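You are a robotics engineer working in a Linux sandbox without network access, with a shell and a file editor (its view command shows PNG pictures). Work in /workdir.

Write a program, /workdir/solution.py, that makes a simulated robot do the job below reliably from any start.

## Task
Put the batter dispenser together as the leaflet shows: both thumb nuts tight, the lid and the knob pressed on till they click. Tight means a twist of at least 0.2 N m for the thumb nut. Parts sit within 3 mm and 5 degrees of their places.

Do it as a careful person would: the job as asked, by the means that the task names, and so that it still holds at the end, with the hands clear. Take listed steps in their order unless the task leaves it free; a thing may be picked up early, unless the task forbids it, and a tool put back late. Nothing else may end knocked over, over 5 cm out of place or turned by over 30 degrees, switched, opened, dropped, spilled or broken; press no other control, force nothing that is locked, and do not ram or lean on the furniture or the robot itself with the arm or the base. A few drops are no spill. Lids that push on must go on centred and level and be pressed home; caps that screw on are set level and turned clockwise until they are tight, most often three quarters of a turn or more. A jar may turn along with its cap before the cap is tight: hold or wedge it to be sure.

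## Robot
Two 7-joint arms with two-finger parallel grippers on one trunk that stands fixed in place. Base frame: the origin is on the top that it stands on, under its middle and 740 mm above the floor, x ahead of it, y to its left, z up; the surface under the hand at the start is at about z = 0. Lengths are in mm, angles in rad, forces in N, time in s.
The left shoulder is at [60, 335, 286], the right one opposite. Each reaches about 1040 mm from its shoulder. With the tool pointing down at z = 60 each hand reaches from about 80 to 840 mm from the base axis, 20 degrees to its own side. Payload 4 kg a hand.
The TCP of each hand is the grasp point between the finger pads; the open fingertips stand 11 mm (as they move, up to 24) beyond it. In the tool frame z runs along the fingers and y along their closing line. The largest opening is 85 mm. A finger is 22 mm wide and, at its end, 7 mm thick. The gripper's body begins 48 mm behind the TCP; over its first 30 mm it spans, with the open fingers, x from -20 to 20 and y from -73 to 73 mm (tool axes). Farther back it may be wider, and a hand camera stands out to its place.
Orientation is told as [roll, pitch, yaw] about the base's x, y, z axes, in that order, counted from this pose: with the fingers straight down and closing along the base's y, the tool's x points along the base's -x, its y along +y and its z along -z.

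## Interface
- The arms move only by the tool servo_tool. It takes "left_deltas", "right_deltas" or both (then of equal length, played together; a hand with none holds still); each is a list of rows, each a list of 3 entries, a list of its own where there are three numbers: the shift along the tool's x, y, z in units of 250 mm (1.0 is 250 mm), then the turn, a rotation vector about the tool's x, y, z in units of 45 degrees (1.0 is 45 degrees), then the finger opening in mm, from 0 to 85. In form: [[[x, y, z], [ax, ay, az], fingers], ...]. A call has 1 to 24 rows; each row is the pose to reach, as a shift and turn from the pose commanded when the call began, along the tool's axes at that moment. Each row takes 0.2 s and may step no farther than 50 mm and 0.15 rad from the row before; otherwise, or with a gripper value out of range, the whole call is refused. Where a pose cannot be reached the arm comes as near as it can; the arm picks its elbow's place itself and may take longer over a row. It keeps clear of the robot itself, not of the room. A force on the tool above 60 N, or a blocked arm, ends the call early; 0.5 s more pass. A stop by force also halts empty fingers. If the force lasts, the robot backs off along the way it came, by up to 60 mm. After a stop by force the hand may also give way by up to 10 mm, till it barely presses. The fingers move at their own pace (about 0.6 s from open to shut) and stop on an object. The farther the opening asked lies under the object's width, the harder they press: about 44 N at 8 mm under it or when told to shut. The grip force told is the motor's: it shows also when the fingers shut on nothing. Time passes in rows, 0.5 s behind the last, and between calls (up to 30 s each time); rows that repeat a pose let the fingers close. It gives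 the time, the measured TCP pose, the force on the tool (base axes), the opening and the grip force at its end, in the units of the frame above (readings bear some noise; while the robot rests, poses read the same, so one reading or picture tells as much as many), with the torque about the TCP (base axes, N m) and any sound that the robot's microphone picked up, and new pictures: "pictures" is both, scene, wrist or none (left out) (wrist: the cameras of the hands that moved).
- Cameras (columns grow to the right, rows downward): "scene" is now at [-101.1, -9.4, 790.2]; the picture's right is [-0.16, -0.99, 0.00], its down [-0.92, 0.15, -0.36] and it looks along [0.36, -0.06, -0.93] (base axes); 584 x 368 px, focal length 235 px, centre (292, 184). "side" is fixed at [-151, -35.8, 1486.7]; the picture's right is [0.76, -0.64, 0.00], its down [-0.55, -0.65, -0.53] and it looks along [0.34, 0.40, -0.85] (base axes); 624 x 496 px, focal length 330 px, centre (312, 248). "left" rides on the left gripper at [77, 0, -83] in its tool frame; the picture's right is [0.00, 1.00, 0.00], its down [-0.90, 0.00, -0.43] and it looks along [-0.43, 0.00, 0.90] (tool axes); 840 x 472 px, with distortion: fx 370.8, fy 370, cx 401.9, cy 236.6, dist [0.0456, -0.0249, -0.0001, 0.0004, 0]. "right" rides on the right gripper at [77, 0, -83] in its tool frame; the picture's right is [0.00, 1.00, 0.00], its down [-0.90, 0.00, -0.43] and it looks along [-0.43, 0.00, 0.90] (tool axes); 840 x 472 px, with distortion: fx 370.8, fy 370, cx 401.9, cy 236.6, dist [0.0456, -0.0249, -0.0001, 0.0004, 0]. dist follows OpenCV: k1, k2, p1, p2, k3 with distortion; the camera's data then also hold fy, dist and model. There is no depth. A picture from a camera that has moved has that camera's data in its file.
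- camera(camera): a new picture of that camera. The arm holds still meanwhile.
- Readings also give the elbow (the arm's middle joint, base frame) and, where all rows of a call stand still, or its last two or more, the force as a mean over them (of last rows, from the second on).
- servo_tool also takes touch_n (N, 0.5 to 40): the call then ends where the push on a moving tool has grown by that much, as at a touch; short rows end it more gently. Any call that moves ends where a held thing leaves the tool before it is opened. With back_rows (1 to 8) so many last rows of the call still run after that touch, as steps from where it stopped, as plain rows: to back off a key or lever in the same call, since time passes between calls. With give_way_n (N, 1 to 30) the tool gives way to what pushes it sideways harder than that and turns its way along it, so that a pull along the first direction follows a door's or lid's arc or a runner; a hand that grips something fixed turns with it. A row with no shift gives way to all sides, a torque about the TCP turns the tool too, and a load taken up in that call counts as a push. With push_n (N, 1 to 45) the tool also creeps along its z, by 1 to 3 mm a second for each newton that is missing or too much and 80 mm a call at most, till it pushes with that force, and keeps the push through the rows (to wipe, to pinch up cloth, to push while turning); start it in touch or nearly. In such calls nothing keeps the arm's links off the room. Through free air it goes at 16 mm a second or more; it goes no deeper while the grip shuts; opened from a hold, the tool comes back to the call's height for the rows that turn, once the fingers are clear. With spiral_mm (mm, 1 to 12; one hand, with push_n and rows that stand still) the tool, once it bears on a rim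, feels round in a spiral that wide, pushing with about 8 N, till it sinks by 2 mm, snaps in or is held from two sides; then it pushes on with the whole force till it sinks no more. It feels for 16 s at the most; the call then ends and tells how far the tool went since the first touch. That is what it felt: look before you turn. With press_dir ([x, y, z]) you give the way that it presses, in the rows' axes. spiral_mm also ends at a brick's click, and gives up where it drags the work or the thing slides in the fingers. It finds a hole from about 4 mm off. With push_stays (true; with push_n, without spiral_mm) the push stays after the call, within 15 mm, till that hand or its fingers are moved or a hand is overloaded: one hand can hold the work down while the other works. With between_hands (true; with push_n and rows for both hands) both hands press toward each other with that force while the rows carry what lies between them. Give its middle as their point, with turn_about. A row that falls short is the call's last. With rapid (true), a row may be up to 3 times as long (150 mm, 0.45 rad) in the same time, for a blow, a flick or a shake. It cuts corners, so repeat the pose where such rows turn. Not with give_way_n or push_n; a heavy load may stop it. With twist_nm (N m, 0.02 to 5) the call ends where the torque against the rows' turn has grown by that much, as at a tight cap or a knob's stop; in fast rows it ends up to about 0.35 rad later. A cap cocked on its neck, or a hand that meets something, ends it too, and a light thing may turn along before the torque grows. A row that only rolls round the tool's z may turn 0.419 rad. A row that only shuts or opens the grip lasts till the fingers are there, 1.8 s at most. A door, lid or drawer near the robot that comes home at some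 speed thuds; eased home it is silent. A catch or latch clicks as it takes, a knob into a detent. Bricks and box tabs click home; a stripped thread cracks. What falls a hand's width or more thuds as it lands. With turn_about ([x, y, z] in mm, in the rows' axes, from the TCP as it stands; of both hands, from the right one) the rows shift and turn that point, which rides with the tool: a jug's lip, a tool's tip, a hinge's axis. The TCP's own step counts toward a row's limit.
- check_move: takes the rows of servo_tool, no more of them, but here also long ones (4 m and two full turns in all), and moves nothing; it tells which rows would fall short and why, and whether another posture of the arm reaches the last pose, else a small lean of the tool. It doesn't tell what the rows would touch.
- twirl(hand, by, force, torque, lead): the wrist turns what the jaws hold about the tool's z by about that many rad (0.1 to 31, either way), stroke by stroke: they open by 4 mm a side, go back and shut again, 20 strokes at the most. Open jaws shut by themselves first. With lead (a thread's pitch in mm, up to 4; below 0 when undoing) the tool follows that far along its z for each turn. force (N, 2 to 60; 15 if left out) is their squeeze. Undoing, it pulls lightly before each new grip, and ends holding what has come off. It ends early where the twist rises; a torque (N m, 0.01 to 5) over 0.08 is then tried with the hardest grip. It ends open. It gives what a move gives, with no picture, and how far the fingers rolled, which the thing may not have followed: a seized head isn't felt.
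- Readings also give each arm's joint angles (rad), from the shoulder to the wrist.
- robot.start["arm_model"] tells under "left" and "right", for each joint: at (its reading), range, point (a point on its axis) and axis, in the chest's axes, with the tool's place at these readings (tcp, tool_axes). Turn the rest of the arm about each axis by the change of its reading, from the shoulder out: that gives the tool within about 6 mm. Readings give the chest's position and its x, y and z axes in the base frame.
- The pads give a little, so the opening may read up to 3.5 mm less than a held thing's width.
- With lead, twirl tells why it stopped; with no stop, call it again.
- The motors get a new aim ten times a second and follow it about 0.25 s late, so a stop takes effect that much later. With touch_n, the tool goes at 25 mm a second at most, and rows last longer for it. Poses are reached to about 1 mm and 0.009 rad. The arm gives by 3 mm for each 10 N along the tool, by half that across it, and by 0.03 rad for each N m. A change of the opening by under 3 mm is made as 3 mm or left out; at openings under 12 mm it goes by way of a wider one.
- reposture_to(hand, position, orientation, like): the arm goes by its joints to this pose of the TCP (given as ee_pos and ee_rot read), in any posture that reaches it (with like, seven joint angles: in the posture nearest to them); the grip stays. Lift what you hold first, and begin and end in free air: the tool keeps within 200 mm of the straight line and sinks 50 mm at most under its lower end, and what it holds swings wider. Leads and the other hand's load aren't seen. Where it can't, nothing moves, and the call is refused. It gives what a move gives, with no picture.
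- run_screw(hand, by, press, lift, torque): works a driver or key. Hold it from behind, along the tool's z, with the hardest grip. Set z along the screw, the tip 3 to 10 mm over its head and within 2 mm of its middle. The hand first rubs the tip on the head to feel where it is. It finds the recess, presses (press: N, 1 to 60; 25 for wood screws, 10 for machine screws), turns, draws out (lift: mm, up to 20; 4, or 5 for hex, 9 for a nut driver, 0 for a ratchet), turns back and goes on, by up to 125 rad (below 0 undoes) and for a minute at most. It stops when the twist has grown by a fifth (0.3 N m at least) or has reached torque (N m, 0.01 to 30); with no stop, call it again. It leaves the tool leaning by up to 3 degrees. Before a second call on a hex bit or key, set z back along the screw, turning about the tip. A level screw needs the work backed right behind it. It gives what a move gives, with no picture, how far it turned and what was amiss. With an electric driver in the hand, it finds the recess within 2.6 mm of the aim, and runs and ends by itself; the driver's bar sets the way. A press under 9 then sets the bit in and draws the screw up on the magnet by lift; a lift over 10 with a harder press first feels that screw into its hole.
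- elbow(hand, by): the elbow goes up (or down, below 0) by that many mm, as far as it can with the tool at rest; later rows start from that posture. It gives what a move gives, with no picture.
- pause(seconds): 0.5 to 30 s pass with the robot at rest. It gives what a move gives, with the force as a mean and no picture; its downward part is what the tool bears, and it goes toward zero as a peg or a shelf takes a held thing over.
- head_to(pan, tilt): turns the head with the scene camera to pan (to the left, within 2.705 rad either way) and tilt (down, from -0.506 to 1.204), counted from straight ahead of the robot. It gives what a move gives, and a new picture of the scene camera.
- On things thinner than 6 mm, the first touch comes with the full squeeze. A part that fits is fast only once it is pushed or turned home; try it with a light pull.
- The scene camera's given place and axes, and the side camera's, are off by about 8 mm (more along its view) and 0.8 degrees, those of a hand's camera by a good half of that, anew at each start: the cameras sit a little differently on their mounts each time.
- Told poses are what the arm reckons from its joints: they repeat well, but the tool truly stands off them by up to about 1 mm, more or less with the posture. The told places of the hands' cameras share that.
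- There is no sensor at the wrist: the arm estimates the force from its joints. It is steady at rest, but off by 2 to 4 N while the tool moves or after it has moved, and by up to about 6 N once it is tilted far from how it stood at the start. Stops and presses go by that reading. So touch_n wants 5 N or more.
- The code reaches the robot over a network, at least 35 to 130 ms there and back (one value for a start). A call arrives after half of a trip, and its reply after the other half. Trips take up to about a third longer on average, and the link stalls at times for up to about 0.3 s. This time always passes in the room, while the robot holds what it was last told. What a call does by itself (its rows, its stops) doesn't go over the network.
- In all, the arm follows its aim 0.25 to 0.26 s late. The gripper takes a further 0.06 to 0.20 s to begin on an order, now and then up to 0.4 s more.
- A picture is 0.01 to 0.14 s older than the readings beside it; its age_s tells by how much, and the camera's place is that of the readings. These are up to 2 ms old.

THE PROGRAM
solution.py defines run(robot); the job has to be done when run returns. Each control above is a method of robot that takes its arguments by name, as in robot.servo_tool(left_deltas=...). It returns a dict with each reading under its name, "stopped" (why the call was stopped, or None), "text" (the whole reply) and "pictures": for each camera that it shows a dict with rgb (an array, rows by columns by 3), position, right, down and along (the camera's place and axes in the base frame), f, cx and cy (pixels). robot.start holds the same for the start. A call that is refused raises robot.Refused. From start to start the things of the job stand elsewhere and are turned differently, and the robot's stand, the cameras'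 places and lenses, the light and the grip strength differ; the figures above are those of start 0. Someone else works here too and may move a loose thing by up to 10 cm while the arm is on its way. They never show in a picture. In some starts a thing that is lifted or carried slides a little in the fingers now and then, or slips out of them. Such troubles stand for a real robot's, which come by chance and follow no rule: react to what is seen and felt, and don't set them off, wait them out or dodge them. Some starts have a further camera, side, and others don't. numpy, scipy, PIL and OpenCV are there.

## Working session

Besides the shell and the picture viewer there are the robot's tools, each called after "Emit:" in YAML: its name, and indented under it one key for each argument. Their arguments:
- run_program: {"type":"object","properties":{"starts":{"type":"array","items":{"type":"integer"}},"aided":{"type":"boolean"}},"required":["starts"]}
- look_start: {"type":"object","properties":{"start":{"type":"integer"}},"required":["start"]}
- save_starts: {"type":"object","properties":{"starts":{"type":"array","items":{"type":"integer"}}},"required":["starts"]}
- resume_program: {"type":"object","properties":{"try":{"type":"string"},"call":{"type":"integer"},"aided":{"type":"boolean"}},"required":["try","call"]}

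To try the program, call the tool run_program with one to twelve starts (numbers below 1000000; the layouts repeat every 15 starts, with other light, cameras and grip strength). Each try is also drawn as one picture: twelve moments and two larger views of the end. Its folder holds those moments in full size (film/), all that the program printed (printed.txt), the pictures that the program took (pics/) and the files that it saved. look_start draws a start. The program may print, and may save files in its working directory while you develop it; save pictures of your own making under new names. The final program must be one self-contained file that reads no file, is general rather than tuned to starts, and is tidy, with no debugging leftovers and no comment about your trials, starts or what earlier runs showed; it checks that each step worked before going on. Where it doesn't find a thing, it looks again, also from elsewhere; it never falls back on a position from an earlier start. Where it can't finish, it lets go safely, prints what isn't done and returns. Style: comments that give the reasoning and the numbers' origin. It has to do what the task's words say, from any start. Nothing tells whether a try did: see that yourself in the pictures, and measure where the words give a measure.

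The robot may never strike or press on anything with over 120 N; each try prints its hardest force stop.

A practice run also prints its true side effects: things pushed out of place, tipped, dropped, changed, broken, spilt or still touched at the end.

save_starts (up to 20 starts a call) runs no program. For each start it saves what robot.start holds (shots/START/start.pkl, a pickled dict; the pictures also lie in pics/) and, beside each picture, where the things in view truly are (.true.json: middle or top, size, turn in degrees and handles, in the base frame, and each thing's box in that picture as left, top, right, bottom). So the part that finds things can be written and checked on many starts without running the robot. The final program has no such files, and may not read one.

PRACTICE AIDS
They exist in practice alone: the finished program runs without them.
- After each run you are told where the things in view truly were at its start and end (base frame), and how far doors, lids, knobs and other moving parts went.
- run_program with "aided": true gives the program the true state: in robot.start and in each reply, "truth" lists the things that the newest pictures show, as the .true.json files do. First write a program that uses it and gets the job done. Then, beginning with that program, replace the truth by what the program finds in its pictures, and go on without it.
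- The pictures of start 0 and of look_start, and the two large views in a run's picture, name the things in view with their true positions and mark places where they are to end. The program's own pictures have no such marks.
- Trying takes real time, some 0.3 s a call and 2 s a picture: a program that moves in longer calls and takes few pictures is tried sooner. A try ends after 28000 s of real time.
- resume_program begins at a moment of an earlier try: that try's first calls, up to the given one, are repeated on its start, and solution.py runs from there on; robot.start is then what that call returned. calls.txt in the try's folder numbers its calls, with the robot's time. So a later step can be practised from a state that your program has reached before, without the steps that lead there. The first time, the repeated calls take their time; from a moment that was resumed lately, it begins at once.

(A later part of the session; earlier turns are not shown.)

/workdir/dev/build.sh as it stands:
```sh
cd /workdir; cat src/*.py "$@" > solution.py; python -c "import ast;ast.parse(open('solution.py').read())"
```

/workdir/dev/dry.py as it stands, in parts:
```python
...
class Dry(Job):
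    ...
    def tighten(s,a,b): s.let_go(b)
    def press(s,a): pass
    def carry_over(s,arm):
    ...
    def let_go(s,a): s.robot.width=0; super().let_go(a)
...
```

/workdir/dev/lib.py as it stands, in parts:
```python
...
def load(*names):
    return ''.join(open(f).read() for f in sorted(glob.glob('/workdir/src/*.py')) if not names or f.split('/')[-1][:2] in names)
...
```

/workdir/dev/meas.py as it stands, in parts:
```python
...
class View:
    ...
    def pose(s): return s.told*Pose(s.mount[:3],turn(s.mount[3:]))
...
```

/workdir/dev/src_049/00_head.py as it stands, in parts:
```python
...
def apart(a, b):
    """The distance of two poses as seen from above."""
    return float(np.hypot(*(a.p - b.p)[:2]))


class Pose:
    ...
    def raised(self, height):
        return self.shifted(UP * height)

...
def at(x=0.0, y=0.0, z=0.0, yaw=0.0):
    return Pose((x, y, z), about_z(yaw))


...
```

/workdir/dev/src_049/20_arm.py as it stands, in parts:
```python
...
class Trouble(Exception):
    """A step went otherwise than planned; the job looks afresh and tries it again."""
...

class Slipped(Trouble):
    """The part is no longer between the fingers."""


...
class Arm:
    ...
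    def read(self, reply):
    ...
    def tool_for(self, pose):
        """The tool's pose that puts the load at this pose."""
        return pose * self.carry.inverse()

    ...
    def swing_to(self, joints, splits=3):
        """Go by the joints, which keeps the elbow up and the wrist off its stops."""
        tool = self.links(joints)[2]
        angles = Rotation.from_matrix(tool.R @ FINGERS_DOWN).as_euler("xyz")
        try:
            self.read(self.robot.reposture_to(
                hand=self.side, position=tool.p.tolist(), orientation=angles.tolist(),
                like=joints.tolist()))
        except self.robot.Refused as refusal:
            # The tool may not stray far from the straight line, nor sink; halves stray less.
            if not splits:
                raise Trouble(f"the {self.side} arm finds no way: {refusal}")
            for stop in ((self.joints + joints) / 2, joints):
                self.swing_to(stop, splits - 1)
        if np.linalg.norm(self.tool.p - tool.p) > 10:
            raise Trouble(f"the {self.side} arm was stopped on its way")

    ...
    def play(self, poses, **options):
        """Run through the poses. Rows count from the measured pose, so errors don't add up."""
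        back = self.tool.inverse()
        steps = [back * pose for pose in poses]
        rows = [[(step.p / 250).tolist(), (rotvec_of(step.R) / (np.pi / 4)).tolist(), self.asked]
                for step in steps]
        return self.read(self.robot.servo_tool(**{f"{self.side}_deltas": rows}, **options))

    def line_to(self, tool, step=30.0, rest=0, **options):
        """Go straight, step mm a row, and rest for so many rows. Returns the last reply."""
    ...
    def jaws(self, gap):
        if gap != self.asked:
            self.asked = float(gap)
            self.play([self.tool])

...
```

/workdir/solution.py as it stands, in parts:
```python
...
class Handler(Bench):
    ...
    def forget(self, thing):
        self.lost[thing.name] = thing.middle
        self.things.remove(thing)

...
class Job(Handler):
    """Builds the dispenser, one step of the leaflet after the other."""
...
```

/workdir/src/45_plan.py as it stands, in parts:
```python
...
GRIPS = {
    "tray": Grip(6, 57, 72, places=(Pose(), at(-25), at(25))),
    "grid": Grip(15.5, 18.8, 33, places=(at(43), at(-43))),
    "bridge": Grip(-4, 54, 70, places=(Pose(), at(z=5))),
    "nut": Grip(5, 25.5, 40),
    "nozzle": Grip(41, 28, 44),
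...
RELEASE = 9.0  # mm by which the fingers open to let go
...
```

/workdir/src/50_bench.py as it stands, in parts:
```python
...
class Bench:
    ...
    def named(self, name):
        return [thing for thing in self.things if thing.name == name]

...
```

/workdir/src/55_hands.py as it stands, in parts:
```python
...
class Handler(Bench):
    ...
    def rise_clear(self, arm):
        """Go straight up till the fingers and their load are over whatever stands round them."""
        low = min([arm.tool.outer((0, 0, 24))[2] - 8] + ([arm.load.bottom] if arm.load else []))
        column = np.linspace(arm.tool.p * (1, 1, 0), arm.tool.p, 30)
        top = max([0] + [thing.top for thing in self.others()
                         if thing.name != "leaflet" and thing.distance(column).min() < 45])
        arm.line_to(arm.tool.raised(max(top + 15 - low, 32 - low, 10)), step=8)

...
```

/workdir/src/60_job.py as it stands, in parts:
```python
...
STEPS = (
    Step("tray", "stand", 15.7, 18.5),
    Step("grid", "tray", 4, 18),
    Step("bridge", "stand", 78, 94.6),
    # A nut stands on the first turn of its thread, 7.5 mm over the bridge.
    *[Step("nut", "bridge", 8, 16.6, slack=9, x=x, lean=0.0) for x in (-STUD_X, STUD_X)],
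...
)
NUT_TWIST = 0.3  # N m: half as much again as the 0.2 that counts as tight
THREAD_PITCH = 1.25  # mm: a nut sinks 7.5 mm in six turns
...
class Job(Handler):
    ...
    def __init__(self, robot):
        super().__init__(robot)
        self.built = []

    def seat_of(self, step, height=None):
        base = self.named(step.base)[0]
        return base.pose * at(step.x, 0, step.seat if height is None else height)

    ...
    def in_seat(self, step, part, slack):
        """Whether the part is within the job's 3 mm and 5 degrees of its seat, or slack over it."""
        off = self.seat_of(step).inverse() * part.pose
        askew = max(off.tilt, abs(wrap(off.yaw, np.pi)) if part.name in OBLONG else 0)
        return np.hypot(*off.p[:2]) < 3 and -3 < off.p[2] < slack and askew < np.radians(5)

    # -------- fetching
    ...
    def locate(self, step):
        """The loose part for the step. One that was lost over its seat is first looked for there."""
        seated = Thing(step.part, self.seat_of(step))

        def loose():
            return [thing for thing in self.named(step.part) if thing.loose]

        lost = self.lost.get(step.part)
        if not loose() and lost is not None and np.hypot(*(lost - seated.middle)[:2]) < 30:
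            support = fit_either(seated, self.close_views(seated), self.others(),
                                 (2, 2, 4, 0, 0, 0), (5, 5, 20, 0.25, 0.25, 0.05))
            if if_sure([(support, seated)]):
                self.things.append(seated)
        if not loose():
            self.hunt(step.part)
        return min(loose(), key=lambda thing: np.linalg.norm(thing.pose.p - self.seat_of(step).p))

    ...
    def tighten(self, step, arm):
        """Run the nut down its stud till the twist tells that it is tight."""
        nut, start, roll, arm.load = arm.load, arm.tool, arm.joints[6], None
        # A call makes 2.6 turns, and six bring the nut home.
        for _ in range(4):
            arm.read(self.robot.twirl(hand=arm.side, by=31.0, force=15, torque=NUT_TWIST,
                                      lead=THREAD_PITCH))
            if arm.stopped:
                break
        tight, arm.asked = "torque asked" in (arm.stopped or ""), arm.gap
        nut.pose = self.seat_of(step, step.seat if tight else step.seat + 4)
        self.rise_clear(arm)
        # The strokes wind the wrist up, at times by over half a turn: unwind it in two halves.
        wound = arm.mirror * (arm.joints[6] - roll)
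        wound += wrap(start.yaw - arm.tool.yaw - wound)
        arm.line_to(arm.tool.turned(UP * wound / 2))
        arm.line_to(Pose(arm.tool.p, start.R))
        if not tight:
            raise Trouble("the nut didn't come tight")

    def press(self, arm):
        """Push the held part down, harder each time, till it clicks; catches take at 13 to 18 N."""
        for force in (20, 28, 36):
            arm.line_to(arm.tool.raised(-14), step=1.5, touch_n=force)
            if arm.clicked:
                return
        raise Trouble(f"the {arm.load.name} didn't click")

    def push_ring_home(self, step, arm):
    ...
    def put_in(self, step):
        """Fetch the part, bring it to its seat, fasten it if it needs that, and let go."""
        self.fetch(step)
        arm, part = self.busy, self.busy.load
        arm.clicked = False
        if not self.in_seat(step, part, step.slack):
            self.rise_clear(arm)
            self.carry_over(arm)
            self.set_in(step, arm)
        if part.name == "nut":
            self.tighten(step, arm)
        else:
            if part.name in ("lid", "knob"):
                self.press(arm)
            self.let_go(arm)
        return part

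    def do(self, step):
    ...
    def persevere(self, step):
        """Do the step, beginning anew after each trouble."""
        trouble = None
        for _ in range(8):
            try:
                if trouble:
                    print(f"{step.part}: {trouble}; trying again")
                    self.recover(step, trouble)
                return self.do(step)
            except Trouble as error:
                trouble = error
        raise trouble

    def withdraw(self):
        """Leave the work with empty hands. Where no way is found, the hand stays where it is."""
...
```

View /workdir/pics/m.png

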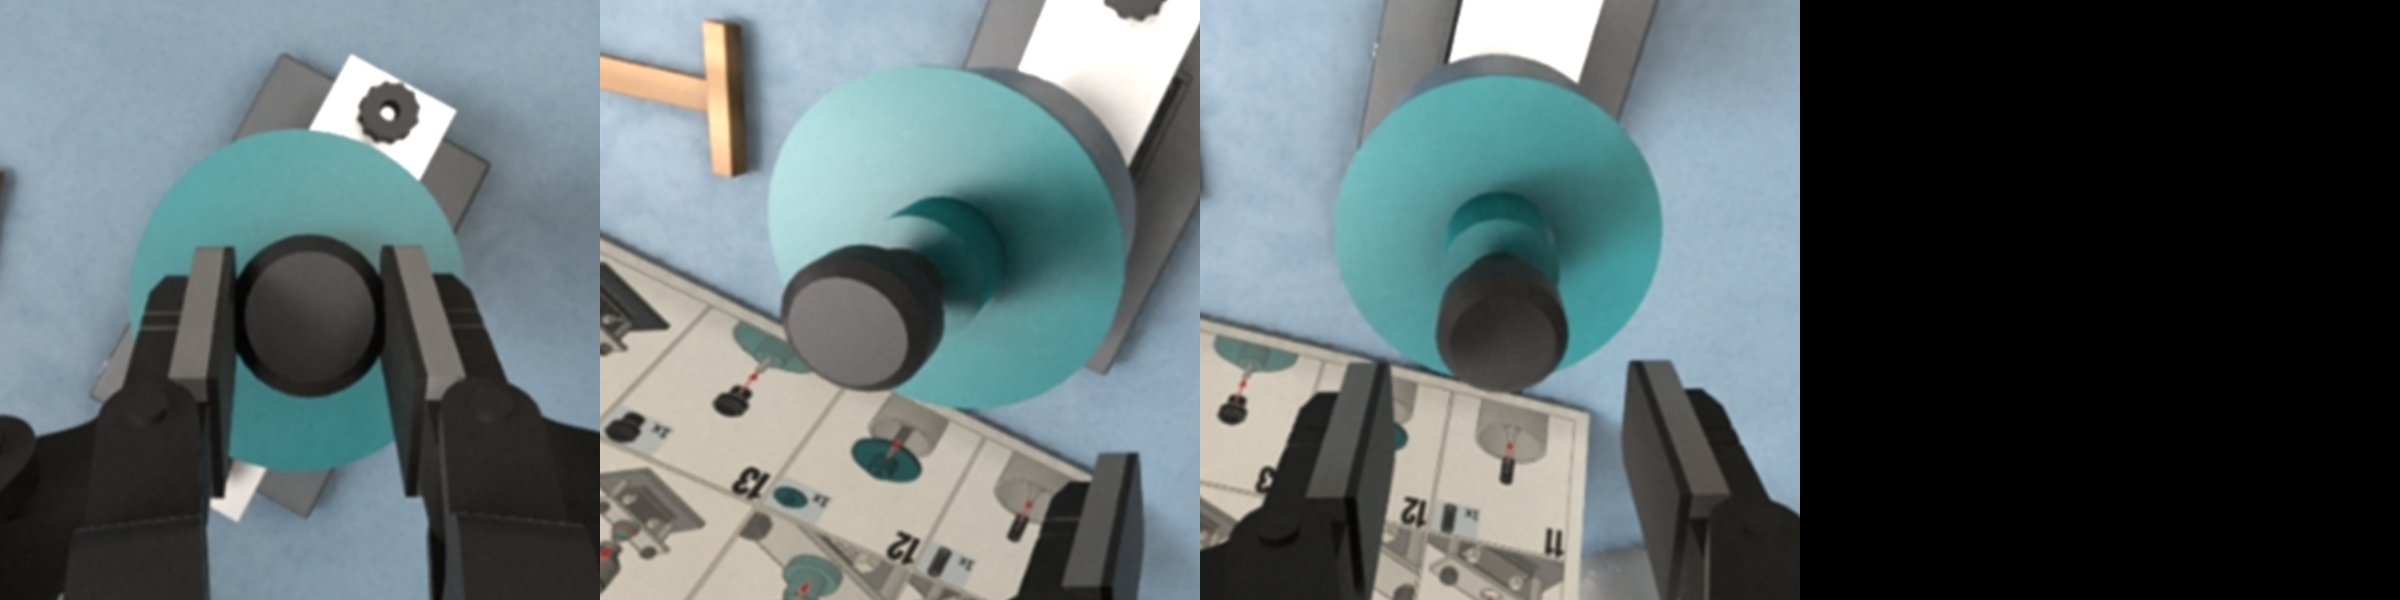

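```bash
cd /workdir; cat runs/*/diag.txt | grep -o "heard: [^|]*" | sort | uniq -c; for f in runs/0[45]*/diag.txt; do awk '/^== step/{s=$4} /heard: (snap|click)/{print s}' $f; done | sort | uniq -c; echo nut moves in check_seated; grep -h "confirm nut x2" runs/04[78]*/diag.txt runs/05[123]*/diag.txt | grep " 8[4-7]\.[0-9]*\]" | sed 's/.*moved \[\([^]]*\)\].*/\1/' | python -c "
import sys,numpy as np
v=np.array([[float(x) for x in l.split()] for l in sys.stdin]); print(len(v),np.sort(np.hypot(v[:,0],v[:,1]))[-8:].round(1))"; grep -h -B1 -A1 "heard: snap" runs/04[78]*/diag.txt runs/05[123]*/diag.txt | grep "heard" | cut -c1-120 | head -30
```

```text
     58 heard: snap 
     17 heard: thud 
      2 heard: thud, thud 
      1 heard: thud, thud, thud 
     26 knob
     26 lid
nut moves in check_seated
50 [1.3 1.3 1.3 1.4 1.4 1.7 2.  2.6]
   [489] NOTE heard: snap | z 237.9 F [0.4, 0.7, 1.3] M [-0.34, 0.16, 0.09] gap 27.6
   [538] NOTE heard: snap | z 274.8 F [0.2, 1.1, 0.4] M [-0.22, -0.08, -0.01] gap 27.2
   [803] NOTE heard: snap | z 237.0 F [-1.3, 1.1, 0.3] M [-0.12, -0.21, 0.22] gap 28.4
   [835] NOTE heard: snap | z 274.6 F [-0.6, 0.1, 1.0] M [-0.1, -0.14, 0.16] gap 27.2
   [468] NOTE heard: snap | z 235.6 F [0.2, -0.4, -3.6] M [0.08, 0.13, -0.01] gap 27.5
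   [502] NOTE heard: snap | z 274.6 F [-0.4, 0.8, 20.8] M [-0.34, -0.07, -0.21] gap 28.0
   [500] NOTE heard: snap | z 237.1 F [0.0, -2.4, 19.8] M [-0.18, 0.17, -0.09] gap 30.0
   [539] NOTE heard: snap | z 273.6 F [0.2, 0.4, 0.7] M [0.02, 0.06, -0.07] gap 27.3
   [547] NOTE heard: snap | z 234.6 F [0.1, 0.4, -0.7] M [0.11, 0.05, 0.03] gap 27.9
   [578] NOTE heard: snap | z 272.6 F [1.0, -0.1, 0.7] M [0.21, 0.14, -0.04] gap 26.7
   [486] NOTE heard: snap | z 234.8 F [-0.5, -0.5, 19.3] M [-0.51, 0.19, 0.13] gap 29.1
   [521] NOTE heard: snap | z 275.3 F [0.7, -0.1, 24.8] M [-0.63, 0.24, -0.15] gap 28.2
   [458] NOTE heard: snap | z 231.9 F [-5.0, 0.9, 20.0] M [0.04, 0.07, 0.01] gap 29.7
   [490] NOTE heard: snap | z 273.6 F [-0.5, 0.4, 1.5] M [-0.02, -0.25, 0.14] gap 28.1
   [488] NOTE heard: snap | z 236.8 F [-2.5, 1.5, 2.3] M [-0.08, -0.32, 0.08] gap 28.1
   [523] NOTE heard: snap | z 273.9 F [-0.2, 0.4, 1.4] M [-0.13, -0.15, 0.04] gap 27.3
   [453] NOTE heard: snap | z 233.9 F [0.6, -0.5, -2.2] M [0.1, 0.04, -0.03] gap 28.3
   [486] NOTE heard: snap | z 274.2 F [1.1, 0.5, -1.2] M [-0.16, 0.16, -0.08] gap 27.3
   [478] NOTE heard: snap | z 234.8 F [-2.5, -3.8, 18.6] M [-0.09, 0.09, 0.06] gap 29.6
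   [516] NOTE heard: snap | z 273.3 F [0.8, -3.1, -1.0] M [0.36, 0.08, 0.15] gap 27.5
   [586] NOTE heard: snap | z 237.2 F [-1.9, 0.1, -1.3] M [-0.01, 0.06, 0.01] gap 29.6
   [622] NOTE heard: snap | z 276.0 F [-3.5, -1.6, -0.3] M [0.25, -0.06, 0.13] gap 27.2
   [456] NOTE heard: snap | z 234.7 F [-3.1, -0.6, 0.8] M [-0.04, -0.17, 0.24] gap 28.1
   [487] NOTE heard: snap | z 274.8 F [-2.2, -2.3, -0.2] M [0.28, -0.3, -0.04] gap 27.2
   [456] NOTE heard: snap | z 237.6 F [-0.7, 0.2, -0.5] M [0.04, 0.19, -0.12] gap 29.6
   [491] NOTE heard: snap | z 277.6 F [-2.3, -0.1, 1.0] M [0.13, 0.08, -0.1] gap 27.2
   [493] NOTE heard: snap | z 235.2 F [-3.5, 0.6, 1.5] M [-0.38, -0.09, 0.31] gap 28.1
   [525] NOTE heard: snap | z 274.7 F [-1.4, -1.0, 1.1] M [-0.06, 0.01, 0.24] gap 27.2
   [475] NOTE heard: snap | z 235.8 F [-0.6, -0.3, 0.6] M [0.06, 0.2, 0.21] gap 27.9
   [526] NOTE heard: snap | z 274.0 F [-0.6, -0.3, 0.5] M [-0.11, -0.08, 0.18] gap 27.5
```

```bash
cd /workdir; python - <<'E'
def sub(f,old,new):
    s=open(f).read(); assert s.count(old)==1,(f,old); open(f,'w').write(s.replace(old,new))
J='src/60_job.py'
sub(J,'''NUT_TWIST = 0.3''','''FASTENED = ("nut", "lid", "knob")
NUT_TWIST = 0.3''')
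sub(J,'''        self.built = []

''','''        self.built = []
        self.fast = False  # whether the present step's part has come tight or clicked

''')
sub(J,'''        return np.hypot(*off.p[:2]) < 3 and -3 < off.p[2] < slack and askew < np.radians(5)
''','''        # Fastening may shift the base by a few mm, but the stud or rod keeps the part centred on it.
        aside = 7 if part.name in FASTENED else 3
        return np.hypot(*off.p[:2]) < aside and -3 < off.p[2] < slack and askew < np.radians(5)
''')
sub(J,'''        lost = self.lost.get(step.part)
        if not loose() and lost is not None and np.hypot(*(lost - seated.middle)[:2]) < 30:
''','''        lost = self.lost.get(step.part)
        missing = len(self.named(step.part)) < sum(other.part == step.part for other in STEPS)
        if missing and lost is not None and np.hypot(*(lost - seated.middle)[:2]) < 30:
''')
sub(J,'''        tight, arm.asked = "torque asked" in (arm.stopped or ""), arm.gap
        nut.pose''','''        tight, arm.asked = "torque asked" in (arm.stopped or ""), arm.gap
        self.fast |= tight
        nut.pose''')
sub(J,'''    def press(self, arm):
        """Push the held part down, harder each time, till it clicks; catches take at 13 to 18 N."""
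        for force in (20, 28, 36):
            arm.line_to(arm.tool.raised(-14), step=1.5, touch_n=force)
            if arm.clicked:
                return
        raise Trouble(f"the {arm.load.name} didn't click")
''','''    def press(self, step, arm):
        """Push the held part down, harder each time, till it clicks; catches take at 13 to 18 N.
        It is let go in any case, as lifting a part that has caught would lift the hopper too."""
        part, arm.load = arm.load, None
        part.pose = at(*self.seat_of(step).p, part.pose.yaw)
        home = arm.tool_for(part.pose)
        for force in (20, 28, 36):
            arm.line_to(arm.tool.raised(-14), step=1.5, touch_n=force)
            self.fast |= arm.clicked
            # Under the push the arm gives way sideways, and takes the hopper along in its play.
            arm.line_to(home.raised(arm.tool.p[2] + 0.5 - home.p[2]))
            if self.fast:
                break
        arm.jaws(round(GRIPS[part.name].width + RELEASE))
        self.rise_clear(arm)
        if not (self.fast or arm.clicked):
            raise Trouble(f"the {part.name} didn't click")
''')
sub(J,'''        if not self.in_seat(step, part, step.slack):
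            self.rise_clear(arm)
''','''        attached = self.fast and apart(part.pose, self.seat_of(step)) < 15
        if not (attached or self.in_seat(step, part, step.slack)):
            self.rise_clear(arm)
''')
sub(J,'''        else:
            if part.name in ("lid", "knob"):
                self.press(arm)
            self.let_go(arm)
''','''        elif part.name in FASTENED:
            self.press(step, arm)
        else:
            self.let_go(arm)
''')
sub(J,'''        trouble = None
        for _ in range(8):''','''        trouble, self.fast = None, False
        for _ in range(8):''')
sub(J,'''            except Trouble as error:
                trouble = error
''','''            except Trouble as error:
                if isinstance(error, Blocked) and isinstance(trouble, Blocked):
                    raise  # whatever is in the way, it isn't run into again and again
                trouble = error
''')
A='src/20_arm.py'
sub(A,'''class Slipped(Trouble):''','''class Blocked(Trouble):
    """A swing through what seemed free air has been stopped."""


class Slipped(Trouble):''')
sub(A,'''raise Trouble(f"the {self.side} arm was stopped on its way")''','''raise Blocked(f"the {self.side} arm was stopped on its way")''')
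E
sed -n '/def press/,/def push_ring/p' src/60_job.py; cat dev/resume.py; ls runs/053_start148/ck_* | tail -4; sed -i 's/def press(s,a): pass/def press(s,a,b): s.let_go(b)/' dev/dry.py
```

```text
    def press(self, step, arm):
        """Push the held part down, harder each time, till it clicks; catches take at 13 to 18 N.
        It is let go in any case, as lifting a part that has caught would lift the hopper too."""
        part, arm.load = arm.load, None
        part.pose = at(*self.seat_of(step).p, part.pose.yaw)
        home = arm.tool_for(part.pose)
        for force in (20, 28, 36):
            arm.line_to(arm.tool.raised(-14), step=1.5, touch_n=force)
            self.fast |= arm.clicked
            # Under the push the arm gives way sideways, and takes the hopper along in its play.
            arm.line_to(home.raised(arm.tool.p[2] + 0.5 - home.p[2]))
            if self.fast:
                break
        arm.jaws(round(GRIPS[part.name].width + RELEASE))
        self.rise_clear(arm)
        if not (self.fast or arm.clicked):
            raise Trouble(f"the {part.name} didn't click")

    def push_ring_home(self, step, arm):
import sys,pickle,glob,subprocess
run,n=sys.argv[1],int(sys.argv[2])
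first,st=pickle.load(open(glob.glob(f'/workdir/runs/{run}*/ck_{n}.pkl')[0],'rb'))
subprocess.run('sh /workdir/dev/build.sh dev/rec.py dev/main.py',shell=True)
open('/workdir/solution.py','a').write(f'\nRESUME={(first,st,n)!r}\n')
runs/053_start148/ck_464.pkl
runs/053_start148/ck_497.pkl
runs/053_start148/ck_540.pkl
runs/053_start148/ck_92.pkl
```

```bash
cd /workdir; python - <<'E'
def sub(f,old,new):
    s=open(f).read(); assert s.count(old)==1,(f,old); open(f,'w').write(s.replace(old,new))
J='src/60_job.py'
sub(J,'''            self.fast |= arm.clicked
            # Under''','''            # Under''')
sub(J,'''            if self.fast:
                break
''','''            self.fast |= arm.clicked
            if self.fast:
                break
''')
sub(J,"if not (self.fast or arm.clicked):","if not self.fast:")
E
python dev/resume.py 053_start148 497
```

```text
(no output)
```

Emit:
resume_program:
  try: "053_start148"
  call: 497
  aided: true

```text
start 148: the program ran to its end; ended at 1257 s after 44 calls; force stops 0; side effects: none; picture: runs/054_start148/film.png
truly, at the start (base frame, mm): dispenser stand middle [408.0, 198.0, 48.0], turned 130.0 degrees; drip tray middle [567.0, 260.0, 9.0], turned 46.0 degrees; drip grid middle [709.0, 383.0, 14.0], turned -141.0 degrees; bridge plate middle [521.0, 396.0, 18.0], turned 56.0 degrees; nozzle middle [401.0, 31.0, 30.0], turned 155.0 degrees; seal ring middle [675.0, 264.0, 4.0], turned 148.0 degrees; hopper middle [168.0, 213.0, 50.0], turned 48.0 degrees; strainer middle [193.0, -133.0, 14.0], turned 120.0 degrees; valve rod middle [365.0, -50.0, 72.0], turned 18.0 degrees; spring middle [295.0, 81.0, 16.0], turned 11.0 degrees; thumb nut middle [614.0, 188.0, 9.0], turned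 93.0 degrees; thumb nut middle [623.0, 66.0, 9.0], turned 87.0 degrees; hopper lid middle [137.0, 28.0, 17.0], turned 54.0 degrees; lift knob middle [840.0, 372.0, 14.0], turned -14.0 degrees; leaflet middle [317.0, 467.0, 133.0], turned 38.0 degrees; drying block middle [323.0, -64.0, 15.0], turned 18.0 degrees
truly, at the end (base frame, mm): dispenser stand middle [408.0, 198.0, 48.0], turned 130.0 degrees; drip tray middle [408.0, 197.0, 25.0], turned -50.0 degrees; drip grid middle [408.0, 197.0, 34.0], turned 130.0 degrees; bridge plate middle [409.0, 197.0, 82.0], turned -50.0 degrees; nozzle middle [409.0, 199.0, 90.0], turned -165.0 degrees; seal ring middle [409.0, 198.0, 100.0], turned 134.0 degrees; hopper middle [409.0, 199.0, 154.0], turned 24.0 degrees; strainer middle [409.0, 199.0, 168.0], turned -178.0 degrees; valve rod middle [409.0, 199.0, 178.0], turned 55.0 degrees; thumb nut middle [355.0, 260.0, 95.0], turned 68.0 degrees; thumb nut middle [461.0, 135.0, 95.0], turned 76.0 degrees; hopper lid middle [409.0, 199.0, 213.0], turned 103.0 degrees; lift knob middle [409.0, 199.0, 252.0], turned -35.0 degrees; leaflet middle [317.0, 467.0, 133.0], turned 38.0 degrees
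ALL DONE
real 40 cpu 4 MB 152
```

```bash
cd /workdir; grep "== step" runs/053_start148/diag.txt | head -12; cat > dev/doubt.py <<'E'

_cs=Job.check_seated; DOUBTED=set()
def check_seated(self,step,part,arm):
    if step not in DOUBTED and part.name in FASTENED:
        DOUBTED.add(step)
        if part.name=='knob' or step.x>0: raise Trouble('injected doubt')
        self.forget(part); raise Trouble('injected loss')
    return _cs(self,step,part,arm)
Job.check_seated=check_seated
E
python dev/resume.py 053_start148 464; cat dev/doubt.py >> solution.py
```

```text
== step 0 tray call 40 t 84 real 66
== step 1 grid call 92 t 205 real 119
== step 2 bridge call 122 t 253 real 147
== step 3 nut call 152 t 300 real 173
== step 3 nut call 161 t 312 real 180
== step 3 nut call 166 t 318 real 183
== step 4 nut call 198 t 535 real 302
== step 5 nozzle call 248 t 784 real 427
== step 6 ring call 276 t 825 real 449
== step 7 hopper call 318 t 887 real 481
== step 8 strainer call 363 t 972 real 523
== step 9 rod call 404 t 1039 real 563
```

Emit:
resume_program:
  try: "053_start148"
  call: 464
  aided: true

```text
start 148: the program ran to its end; ended at 1313 s after 117 calls; force stops 0; side effects: none; picture: runs/055_start148/film.png
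truly, at the start (base frame, mm): dispenser stand middle [408.0, 198.0, 48.0], turned 130.0 degrees; drip tray middle [567.0, 260.0, 9.0], turned 46.0 degrees; drip grid middle [709.0, 383.0, 14.0], turned -141.0 degrees; bridge plate middle [521.0, 396.0, 18.0], turned 56.0 degrees; nozzle middle [401.0, 31.0, 30.0], turned 155.0 degrees; seal ring middle [675.0, 264.0, 4.0], turned 148.0 degrees; hopper middle [168.0, 213.0, 50.0], turned 48.0 degrees; strainer middle [193.0, -133.0, 14.0], turned 120.0 degrees; valve rod middle [365.0, -50.0, 72.0], turned 18.0 degrees; spring middle [295.0, 81.0, 16.0], turned 11.0 degrees; thumb nut middle [614.0, 188.0, 9.0], turned 93.0 degrees; thumb nut middle [623.0, 66.0, 9.0], turned 87.0 degrees; hopper lid middle [137.0, 28.0, 17.0], turned 54.0 degrees; lift knob middle [840.0, 372.0, 14.0], turned -14.0 degrees; leaflet middle [317.0, 467.0, 133.0], turned 38.0 degrees; drying block middle [323.0, -64.0, 15.0], turned 18.0 degrees
truly, at the end (base frame, mm): dispenser stand middle [408.0, 198.0, 48.0], turned 130.0 degrees; drip tray middle [408.0, 197.0, 25.0], turned -50.0 degrees; drip grid middle [408.0, 197.0, 34.0], turned 130.0 degrees; bridge plate middle [409.0, 197.0, 82.0], turned -50.0 degrees; nozzle middle [408.0, 199.0, 90.0], turned -165.0 degrees; seal ring middle [408.0, 198.0, 100.0], turned 134.0 degrees; hopper middle [408.0, 199.0, 154.0], turned 24.0 degrees; strainer middle [408.0, 199.0, 168.0], turned -179.0 degrees; valve rod middle [408.0, 199.0, 178.0], turned 55.0 degrees; thumb nut middle [355.0, 260.0, 95.0], turned 68.0 degrees; thumb nut middle [461.0, 135.0, 95.0], turned 76.0 degrees; hopper lid middle [408.0, 199.0, 213.0], turned 102.0 degrees; lift knob middle [408.0, 199.0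, 252.0], turned -35.0 degrees; leaflet middle [317.0, 467.0, 133.0], turned 38.0 degrees
lid: injected loss; trying again
knob: injected doubt; trying again
ALL DONE
real 110 cpu 14 MB 171
```

```bash
cd /workdir; cut -c1-200 runs/055_start148/diag.txt | grep -v "check_load\|sight_base"; python dev/resume.py 053_start148 166; cat dev/doubt.py >> solution.py; echo 'SKIP=("nozzle","ring","hopper","strainer","rod","spring","lid","knob")' >> solution.py
```

```text
== step 11 lid call 464 t 1132 real 0
   [469] confirm lid x2 sup 0.80/0.82 moved [ 0.5 -0.   0.3] [0. 0. 0.] at [136.8  27.5   0.3]  err [-0.2 -0.5 -0.2]
   [470] take lid x1 sup 0.85 moved [ 0.   0.  -0.2] [0. 0. 0.] at [136.9  27.6   0.1]  err [-0.2 -0.4 -0.4]
   [470] confirm lid x3 sup 0.81/0.82 moved [ 0.   0.  -0.1] [0. 0. 0.] at [136.9  27.5   0.2]  err [-0.2 -0.5 -0.3]
   [475] took lid left lean 20 gap 30.0
   [492] NOTE stopped in row 18 (left hand): the force on the tool changed by as much as was asked | z 238.1 F [0.7, -0.5, 3.6] M [0.21, -0.05, -0.07] gap 30.0
   [492] set in, over seat by [ 0.2 -0.2  1.5]
   [493] NOTE heard: snap | z 236.9 F [0.6, -0.8, 2.9] M [0.18, 0.04, -0.05] gap 30.0
   [493] NOTE stopped in row 9 (left hand): the force on the tool changed by as much as was asked | z 236.9 F [0.6, -0.8, 2.9] M [0.18, 0.04, -0.05] gap 30.0
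== step 11 lid call 498 t 1185 real 34
   [503] locate lid x2 sup 0.70/0.70 moved [-0.3  0.4  0.3] [0. 0. 0.] at [409.1 199.4 197.3]  err [0.  0.3 0.8]
   [509] confirm lid x2 sup 0.70/0.70 moved [-0.1 -0.5 -0. ] [0. 0. 0.] at [409.  198.9 197.3]  err [-0.1 -0.1  0.8]
   [513] take lid x1 sup 0.77 moved [-0.1  0.1 -0.3] [0. 0. 0.] at [408.9 198.9 197. ]  err [-0.2 -0.   0.5]
   [513] confirm lid x3 sup 0.72/0.72 moved [-0.   0.  -0.1] [0. 0. 0.] at [409.  198.9 197.2]  err [-0.1 -0.1  0.7]
   [518] took lid left lean 0 gap 29.1
   [519] NOTE stopped in row 9 (left hand): the force on the tool changed by as much as was asked | z 235.1 F [0.3, 1.6, 3.2] M [-0.03, -0.02, 0.0] gap 29.1
   [524] confirm lid x2 sup 0.71/0.71 moved [-1.1  0.1  0.4] [0. 0. 0.] at [408.3 199.1 197.4]  err [0.3 0.1 0.9]
== step 12 knob call 524 t 1230 real 61
   [530] confirm knob x2 sup 0.87/0.87 moved [-0.4 -0.5  0.3] [0. 0. 0.] at [840.3 372.1   0.3]  err [0.3 0.1 0.3]
   [531] take knob x1 sup 0.89 moved [-0.4  0.1  0.6] [0. 0. 0.] at [839.9 372.1   0.9]  err [-0.1  0.1  0.9]
   [531] confirm knob x3 sup 0.83/0.83 moved [-0.2  0.   0.4] [0. 0. 0.] at [840.1 372.1   0.8]  err [0.1 0.1 0.8]
   [536] took knob left lean 32 gap 27.3
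   [556] NOTE stopped in row 4 (left hand): the force on the tool changed by as much as was asked | z 279.6 F [-1.2, -0.1, 4.2] M [0.29, 0.07, -0.05] gap 26.7
   [556] set in, over seat by [-0.3  0.4  1.9]
   [557] NOTE heard: snap | z 278.0 F [-0.7, 0.2, 23.1] M [0.15, -0.05, 0.0] gap 26.7
== step 12 knob call 562 t 1283 real 91
   [565] confirm knob x2 sup 0.78/0.78 moved [ 0.8 -0.1  0.4] [0. 0. 0.] at [409.  198.9 238.4]  err [-0.  -0.1  0.4]
   [566] take knob x1 sup 0.74 moved [ 0.1 -0.2  0.4] [0. 0. 0.] at [409.1 198.7 238.8]  err [ 0.1 -0.3  0.8]
   [566] confirm knob x3 sup 0.74/0.74 moved [ 0.  -0.1  0.1] [0. 0. 0.] at [409.  198.8 238.5]  err [-0.  -0.2  0.5]
   [571] took knob left lean 0 gap 27.9
   [572] NOTE stopped in row 9 (left hand): the force on the tool changed by as much as was asked | z 275.0 F [-0.7, -0.7, 2.5] M [0.12, -0.15, 0.02] gap 27.9
   [577] confirm knob x2 sup 0.72/0.72 moved [ 0.1 -0.6  0.5] [0. 0. 0.] at [408.3 198.4 238.5]  err [ 0.3 -0.6  0.5]
```

Emit:
resume_program:
  try: "053_start148"
  call: 166
  aided: true

```text
start 148: the program ran to its end; ended at 755 s after 133 calls; force stops 1, the hardest at 81 N; side effects: bd bridge is still touched; picture: runs/056_start148/film.png
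truly, at the start (base frame, mm): dispenser stand middle [408.0, 198.0, 48.0], turned 130.0 degrees; drip tray middle [567.0, 260.0, 9.0], turned 46.0 degrees; drip grid middle [709.0, 383.0, 14.0], turned -141.0 degrees; bridge plate middle [521.0, 396.0, 18.0], turned 56.0 degrees; nozzle middle [401.0, 31.0, 30.0], turned 155.0 degrees; seal ring middle [675.0, 264.0, 4.0], turned 148.0 degrees; hopper middle [168.0, 213.0, 50.0], turned 48.0 degrees; strainer middle [193.0, -133.0, 14.0], turned 120.0 degrees; valve rod middle [365.0, -50.0, 72.0], turned 18.0 degrees; spring middle [295.0, 81.0, 16.0], turned 11.0 degrees; thumb nut middle [614.0, 188.0, 9.0], turned 93.0 degrees; thumb nut middle [623.0, 66.0, 9.0], turned 87.0 degrees; hopper lid middle [137.0, 28.0, 17.0], turned 54.0 degrees; lift knob middle [840.0, 372.0, 14.0], turned -14.0 degrees; leaflet middle [317.0, 467.0, 133.0], turned 38.0 degrees; drying block middle [323.0, -64.0, 15.0], turned 18.0 degrees
truly, at the end (base frame, mm): dispenser stand middle [431.0, 354.0, 55.0], turned 153.0 degrees; drip tray middle [431.0, 356.0, 32.0], turned -27.0 degrees; drip grid middle [428.0, 354.0, 41.0], turned 153.0 degrees; bridge plate middle [429.0, 350.0, 89.0], turned -28.0 degrees; nozzle middle [401.0, 31.0, 30.0], turned 155.0 degrees; seal ring middle [675.0, 264.0, 4.0], turned 148.0 degrees; hopper middle [168.0, 213.0, 50.0], turned 48.0 degrees; strainer middle [193.0, -133.0, 14.0], turned 120.0 degrees; valve rod middle [365.0, -50.0, 72.0], turned 18.0 degrees; spring middle [295.0, 81.0, 16.0], turned 11.0 degrees; thumb nut middle [665.0, 181.0, 9.0], turned 89.0 degrees; thumb nut middle [501.0, 311.0, 102.0], turned 89.0 degrees; hopper lid middle [137.0, 28.0, 17.0], turned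 54.0 degrees; lift knob middle [840.0, 372.0, 14.0], turned -14.0 degrees; wooden rest middle [530.0, 412.0, 14.0], turned 62.0 degrees; leaflet middle [262.0, 584.0, 133.0], turned 31.0 degrees
nut: injected loss; trying again
nut: the bridge isn't where it was; trying again
nut: it left the fingers; trying again
nut: the left arm met something; trying again
nut: the left arm met something; trying again
nut: the left arm was stopped on its way; trying again
nut: the left arm met something; trying again
nut: the left arm was stopped on its way; trying again
FAILED after 4 Blocked('the left arm was stopped on its way')
real 256 cpu 41 MB 236
```

```bash
cd /workdir; cut -c1-220 runs/056_start148/diag.txt | head -70
```

```text
== step 3 nut call 166 t 318 real 0
   [169] confirm nut x2 sup 0.62/0.62 moved [ 1.3 -1.8  0.2] [0. 0. 0.] at [623.   65.9   0.2]  err [ 0.  -0.1  0.2]
   [170] take nut x1 sup 0.60 moved [ 0.5 -0.   1.1] [0. 0. 0.] at [623.5  65.9   1.3]  err [ 0.5 -0.1  1.3]
   [170] confirm nut x3 sup 0.61/0.61 moved [0.  0.  0.2] [0. 0. 0.] at [623.   65.9   0.5]  err [ 0.  -0.1  0.5]
   [175] took nut left lean 0 gap 24.9
   [181] check_load nut x1 sup 0.60/0.66 moved [ 0.2  0.1 -0.5] [-0.   0.1 -0. ] at [440.  222.1 119. ]  err [-0.  0. -0.]
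   [182] check_load nut x1 sup 0.58/0.66 moved [ 0.1  0.  -0.2] [-0.   0.1  0. ] at [388.2  80.2 118.7]  err [ 0.2 -0.7  0.7] truetilt 1
   [182] sight_base bridge x2 sup 0.77 moved [-0.   0.  -0.1] [0.  0.  0.1] at [408.8 197.1  77.9]  err [-0.2  0.1 -0.1]
   [185] check_load nut x1 sup 0.61/0.67 moved [ 0.1  0.  -0.2] [-0.   0.1 -0. ] at [462.3 134.5  99.4]  err [ 0.3 -0.6  0.4]
   [185] sight_base bridge x3 sup 0.78 moved [-0.  -0.  -0.1] [ 0.  0. -0.] at [408.8 197.1  77.9]  err [-0.2  0.1 -0.1]
   [190] NOTE stopped in row 6 (left hand): the force on the tool changed by as much as was asked | z 123.6 F [-1.5, 0.5, 3.5] M [-0.21, -0.03, 0.03] gap 24.0
   [190] set in, over seat by [ 0.6 -0.1  7.7]
   [191] NOTE fingers rolled: 16.406 | z 119.9 F [0.4, 0.3, 2.3] M [-0.13, 0.16, 0.02] gap 36.0
   [191] NOTE strokes: 6 | z 119.9 F [0.4, 0.3, 2.3] M [-0.13, 0.16, 0.02] gap 36.0
   [192] NOTE fingers rolled: 15.708 | z 116.3 F [0.6, -0.1, 1.3] M [-0.04, 0.07, -0.1] gap 36.0
   [192] NOTE strokes: 6 | z 116.3 F [0.6, -0.1, 1.3] M [-0.04, 0.07, -0.1] gap 36.0
   [193] NOTE fingers rolled: 5.812 | z 115.5 F [0.1, 0.0, 1.7] M [-0.03, -0.01, -0.05] gap 36.0
   [193] NOTE strokes: 4 | z 115.5 F [0.1, 0.0, 1.7] M [-0.03, -0.01, -0.05] gap 36.0
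   [193] NOTE stopped: the twist at the wrist rose to the torque asked for | z 115.5 F [0.1, 0.0, 1.7] M [-0.03, -0.01, -0.05] gap 36.0
== step 3 nut call 198 t 535 real 104
   [203] locate nut x2 sup 0.58/0.59 moved [-0.1  0.7 -0.4] [0. 0. 0.] at [461.9 135.3  85.6]  err [-0.1  0.3 -0.4]
   [207] locate nut x2 sup 0.67/0.68 moved [0.3 0.3 0.4] [0. 0. 0.] at [462.2 134.9  86.4]  err [ 0.2 -0.1  0.4]
   [212] confirm nut x2 sup 0.64/0.65 moved [-0.2 -0.  -0.1] [0. 0. 0.] at [461.9 134.9  86.3]  err [-0.1 -0.1  0.3]
   [213] take nut x1 sup 0.57 moved [ 0.3 -0.2  0.4] [0. 0. 0.] at [462.2 134.7  86.7]  err [ 0.2 -0.3  0.7]
   [213] confirm nut x3 sup 0.61/0.62 moved [ 0.  -0.  -0.1] [0. 0. 0.] at [462.  134.9  86.2]  err [-0.  -0.1  0.2]
   [218] took nut left lean 0 gap 26.1
   [219] NOTE fingers rolled: 0.314 | z 115.7 F [0.9, 0.2, 1.5] M [-0.02, 0.22, 0.02] gap 39.3
   [219] NOTE strokes: 2 | z 115.7 F [0.9, 0.2, 1.5] M [-0.02, 0.22, 0.02] gap 39.3
   [219] NOTE stopped: the twist at the wrist rose to the torque asked for | z 115.7 F [0.9, 0.2, 1.5] M [-0.02, 0.22, 0.02] gap 39.3
   [224] confirm nut x2 sup 0.61/0.66 moved [0.1 0.2 0.6] [0. 0. 0.] at [462.  134.8  86.6]  err [ 0.  -0.2  0.6]
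== step 4 nut call 224 t 600 real 136
   [227] confirm nut x2 sup 0.67/0.70 moved [-0.2  0.2 -0. ] [0. 0. 0.] at [461.6 135.5  85.6]  err [-0.4  0.5 -0.4]
   [228] take nut x1 sup 0.56 moved [ 0.6 -0.7  0.7] [0. 0. 0.] at [462.2 134.8  86.3]  err [ 0.2 -0.2  0.3]
   [228] confirm nut x3 sup 0.60/0.62 moved [ 0.  -0.1 -0.1] [0. 0. 0.] at [461.7 135.4  85.5]  err [-0.3  0.4 -0.5]
   [235] took nut left lean 0 gap 26.1
   [237] check_load nut x1 sup 0.23/0.34 moved [-1.1 -0.2 -9.7] [ 0.8  2.5 -0. ] at [347.6 147.1 125.7] tilt 4.2 err [-2.9  2.5 -5.4] truetilt 16
   [237] check_load nut x1 sup 0.36 moved [ -0.1  -0.3 -10.8] [0.1 0.5 0. ] at [346.4 147.7 124.5] tilt 2.2 err [-3.9  2.9 -6.5] truetilt 16
   [238] check_load nut x1 sup 0.35/0.40 moved [-0.3  0.1 -1.5] [ 0.  0. -0.] at [385.8 295.  118.2]  err [-5.2  3.1 -6.8] truetilt 13
   [238] sight_base bridge x2 sup 0.06 moved [ 2.5 -0.7 -0.1] [ 0.   0.  -1.1] at [411.3 196.4  77.9]  err [  49.3 -165.6  -20.1] truetilt 13
   [238] set_in raised Shifted: the bridge isn't where it was
   [241] NOTE stopped (left hand): the held thing left the tool | z 153.4 F [-0.3, 0.2, 0.1] M [0.05, -0.07, -0.02] gap 0.0
   [241] recover raised Slipped: it left the fingers
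== step 4 nut call 243 t 625 real 153
   [252] identify nut x2 sup 0.14/0.13 moved [-0.2 -0.5 -0. ] [ 0.  -0.   1.4] at [440.5 313.6  12.2] tilt 90.0 err [-53.4 -15.8 -90.8] truetilt 7
   [252] identify nut x2 sup 0.13/0.13 moved [-0.  -0.1  0. ] [-0.   0.   0.4] at [440.8 313.7  12.2] tilt 90.0 err [-52.4 -10.6 -90.8] truetilt 7
   [252] identify nut x2 sup 0.13/0.17 moved [ 2.3 -1.6  0.1] [-0.   0.   1.8] at [433.9 286.5  12.3] tilt 90.0 err [-45.2 -34.7 -90.7] truetilt 7
   [252] identify nut x2 sup 0.14/0.14 moved [0.1 0.2 0.1] [-0.  -0.  -0.8] at [440.9 313.7  12.3] tilt 90.0 err [-53.1 -14.2 -90.7] truetilt 7
   [252] identify nut x2 sup 0.13/0.13 moved [-0. -0.  0.] [-0.  0.  0.] at [441.  313.7  12.2] tilt 90.0 err [-52.4 -11.  -90.8] truetilt 7
   [252] identify nut x2 sup 0.12/0.14 moved [-0.  -0.   0.1] [-0.  -0.  -0.1] at [418.9 313.5  12.3] tilt 90.0 err [-57.2 -16.  -90.7] truetilt 7
   [252] identify nut x2 sup 0.10/0.11 moved [ 0.1 -0.   0.1] [-0.  -0.  -0.2] at [444.1 340.2  12.3] tilt 90.0 err [-41.5   3.2 -90.7] truetilt 7
   [252] identify nut x2 sup 0.13/0.13 moved [-0.   0.   0.1] [ 0.  -0.  -2.1] at [440.4 314.   12.3] tilt 90.0 err [-53.4 -15.8 -90.7] truetilt 7
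   [252] identify nut x2 sup 0.12/0.13 moved [0.1 0.  0.2] [-0.  -0.  -0.3] at [426.8 289.6  12.4] tilt 90.0 err [-50.8 -33.4 -90.6] truetilt 7
   [252] identify nut x2 sup 0.12/0.14 moved [-0.  -0.1  0.1] [ 0.  -0.   0.3] at [420.6 322.9  12.3] tilt 90.0 err [-55.7  -7.2 -90.7] truetilt 7
   [252] identify nut x2 sup 0.10/0.15 moved [ 0.7  1.1 -0. ] [ 0.  -0.   2.9] at [443.6 319.6   6.3] tilt 53.6 err [-35.6 -12.7 -91.4] truetilt 7
   [252] identify nut x2 sup 0.13/0.14 moved [-0.1  0.   0.1] [0.  0.  1.1] at [440.6 313.6  12.3] tilt 90.0 err [-51.9  -9.4 -90.7] truetilt 7
   [252] identify nut x2 sup 0.12/0.14 moved [-0.  0. -0.] [-0.  -0.  -0.3] at [419.5 304.9  12.1] tilt 90.0 err [-56.6 -21.6 -90.9] truetilt 7
   [252] identify nut x2 sup 0.12/0.14 moved [-0. -0. -0.] [0. 0. 0.] at [419.5 304.9  12.1] tilt 90.0 err [-56.6 -21.6 -90.9] truetilt 7
   [252] identify nut x2 sup 0.14/0.14 moved [0.1 0.1 0.1] [ 0.   0.  -0.5] at [427.5 332.1  12.3] tilt 90.0 err [-50.8  -1.9 -90.7] truetilt 7
   [252] identify nut x2 sup 0.13/0.14 moved [ 0. -0.  0.] [ 0.   0.  -0.2] at [441.6 332.1   6.6] tilt 53.6 err [-47.3  -1.9 -91.1] truetilt 7
   [252] identify nut x2 sup 0.10/0.12 moved [-0.3 -0.  -0. ] [-0.  -0.   1.7] at [433.7 314.    6.5] tilt 53.6 err [-58.4 -12.9 -91.1] truetilt 7
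   [252] identify nut x2 sup 0.09/0.14 moved [-0.8  0.5  0. ] [-0.  -0.   1.7] at [433.2 313.1   6.5] tilt 53.6 err [-58.9 -13.4 -91.2] truetilt 7
   [252] identify nut x2 sup 0.12/0.14 moved [-0.   0.  -0.1] [-0.  0. -0.] at [423.2 327.6  12. ] tilt 90.0 err [-55.9  -7.2 -91. ] truetilt 7
   [252] identify nut x2 sup 0.10/0.15 moved [-0.4  0.3  0. ] [0.  0.  3.9] at [439.7 312.6  12.2] tilt 90.0 err [-51.7 -21.7 -90.8] truetilt 7
   [253] NOTE stopped in row 2 (left hand): the force on the tool passed its limit at 81 N (the readings are from after the stop) | z 114.1 F [-0.4, -1.0, 5.7] M [-0.17, 0.05, 0.04] gap 25.5
   [253] hunt raised Trouble: the left arm met something
== step 4 nut call 255 t 651 real 176
   [262] identify nut x2 sup 0.18/0.16 moved [-1.3  1.  -0.1] [-0.  -0.   0.9] at [456.  373.3  11.8] tilt 90.0 err [-38.4 -18.9 -98.2] truetilt 5
   [262] identify nut x2 sup 0.18/0.16 moved [ 0.  -0.1 -0.2] [-0.   0.   0.1] at [447.9 350.9  11.8] tilt 90.0 err [-35.2 -27.3 -98.2] truetilt 5
   [262] identify nut x2 sup 0.20/0.18 moved [-0.1  0.1  0.1] [-0.  0. -2.] at [458.9 365.2  12.3] tilt 90.0 err [-36.8 -25.8 -97.7] truetilt 5
   [262] identify nut x2 sup 0.21/0.18 moved [-0.  -0.   0.1] [ 0.  -0.  -0.1] at [458.9 365.2  12.4] tilt 90.0 err [-36.9 -25.8 -97.6] truetilt 5
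```

```bash
cd /workdir; grep -E "^(23[3-9]|24[01]) " runs/056_start148/trace.txt | cut -c1-200; grep -E "^55[2-5] " runs/053_start148/trace.txt | cut -c1-200
```

```text
233 servo_tool l take 611.4 [461.6, 136.2, 113.9] [-0.002, 0.008, 2.8] [0.445, 0.552, -0.005, 1.799, 0.007, 0.784, -0.112] [0.5, 0.8, 1.7] 39.3
234 servo_tool l take 612.2 [461.6, 135.3, 115.0] [-0.007, -0.004, 2.799] [0.452, 0.557, -0.002, 1.784, 0.01, 0.806, -0.119] [-1.6, -0.7, 2.3] 39.3
235 servo_tool l take 613.2 [461.7, 135.3, 115.0] [-0.007, -0.004, 2.799] [0.452, 0.557, -0.002, 1.784, 0.01, 0.806, -0.119] [-1.3, -0.9, 3.1] 26.1
236 servo_tool l take 614.8 [457.3, 137.9, 146.0] [-0.002, -0.021, 2.799] [0.442, 0.506, -0.007, 1.749, 0.003, 0.908, -0.108] [-2.8, 3.7, -18.4] 26.4
237 servo_tool l set_in 616.6 [345.5, 148.1, 164.3] [0.012, 0.026, 2.787] [0.524, 0.253, -0.042, 2.091, 0.007, 0.77, -0.213] [3.7, -6.5, -7.1] 25.5
238 servo_tool l set_in 618.8 [385.8, 294.7, 159.5] [0.0, -0.007, 2.81] [0.161, 0.258, 0.066, 2.101, -0.021, 0.787, 0.251] [-1.9, -9.9, -7.1] 25.2
239 servo_tool l recover 619.9 [384.2, 299.6, 165.8] [-0.005, -0.019, 2.813] [0.159, 0.248, 0.072, 2.089, -0.01, 0.82, 0.246] [-4.5, 1.5, -19.0] 25.2
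240 reposture_to l recover 621.1 [384.1, 299.5, 166.4] [-0.002, -0.024, 2.815] [0.106, 0.253, 0.012, 2.082, 0.005, 0.831, 0.229] [-2.3, 0.1, -16.5] 25.2
241 reposture_to l recover 622.8 [485.2, 311.8, 153.4] [-0.002, -0.002, 2.962] [0.051, 0.452, 0.014, 1.812, -0.005, 0.878, 0.145] [-0.3, 0.2, 0.1] 0.0
552 servo_tool l press 1271.7 [417.5, 194.7, 273.0] [-0.007, 0.035, 2.531] [0.41, 0.19, 0.065, 1.761, -0.016, 1.157, 0.271] [-2.3, -1.4, 28.0] 27.9
553 servo_tool l recover 1273.1 [414.1, 196.2, 288.4] [-0.007, 0.018, 2.531] [0.412, 0.18, 0.063, 1.721, -0.01, 1.223, 0.265] [-0.4, 0.6, -1.9] 27.9
554 reposture_to l recover 1274.8 [414.0, 195.9, 363.8] [-0.005, 0.016, 2.529] [0.41, 0.141, 0.059, 1.522, -0.007, 1.461, 0.262] [-0.1, 0.7, -2.1] 27.9
555 reposture_to l recover 1277.9 [275.6, 48.8, 153.3] [-0.044, 0.044, 2.258] [0.946, 0.297, -0.01, 2.075, 0.075, 0.731, -0.127] [-0.5, 0.1, 2.5] 28.5
```

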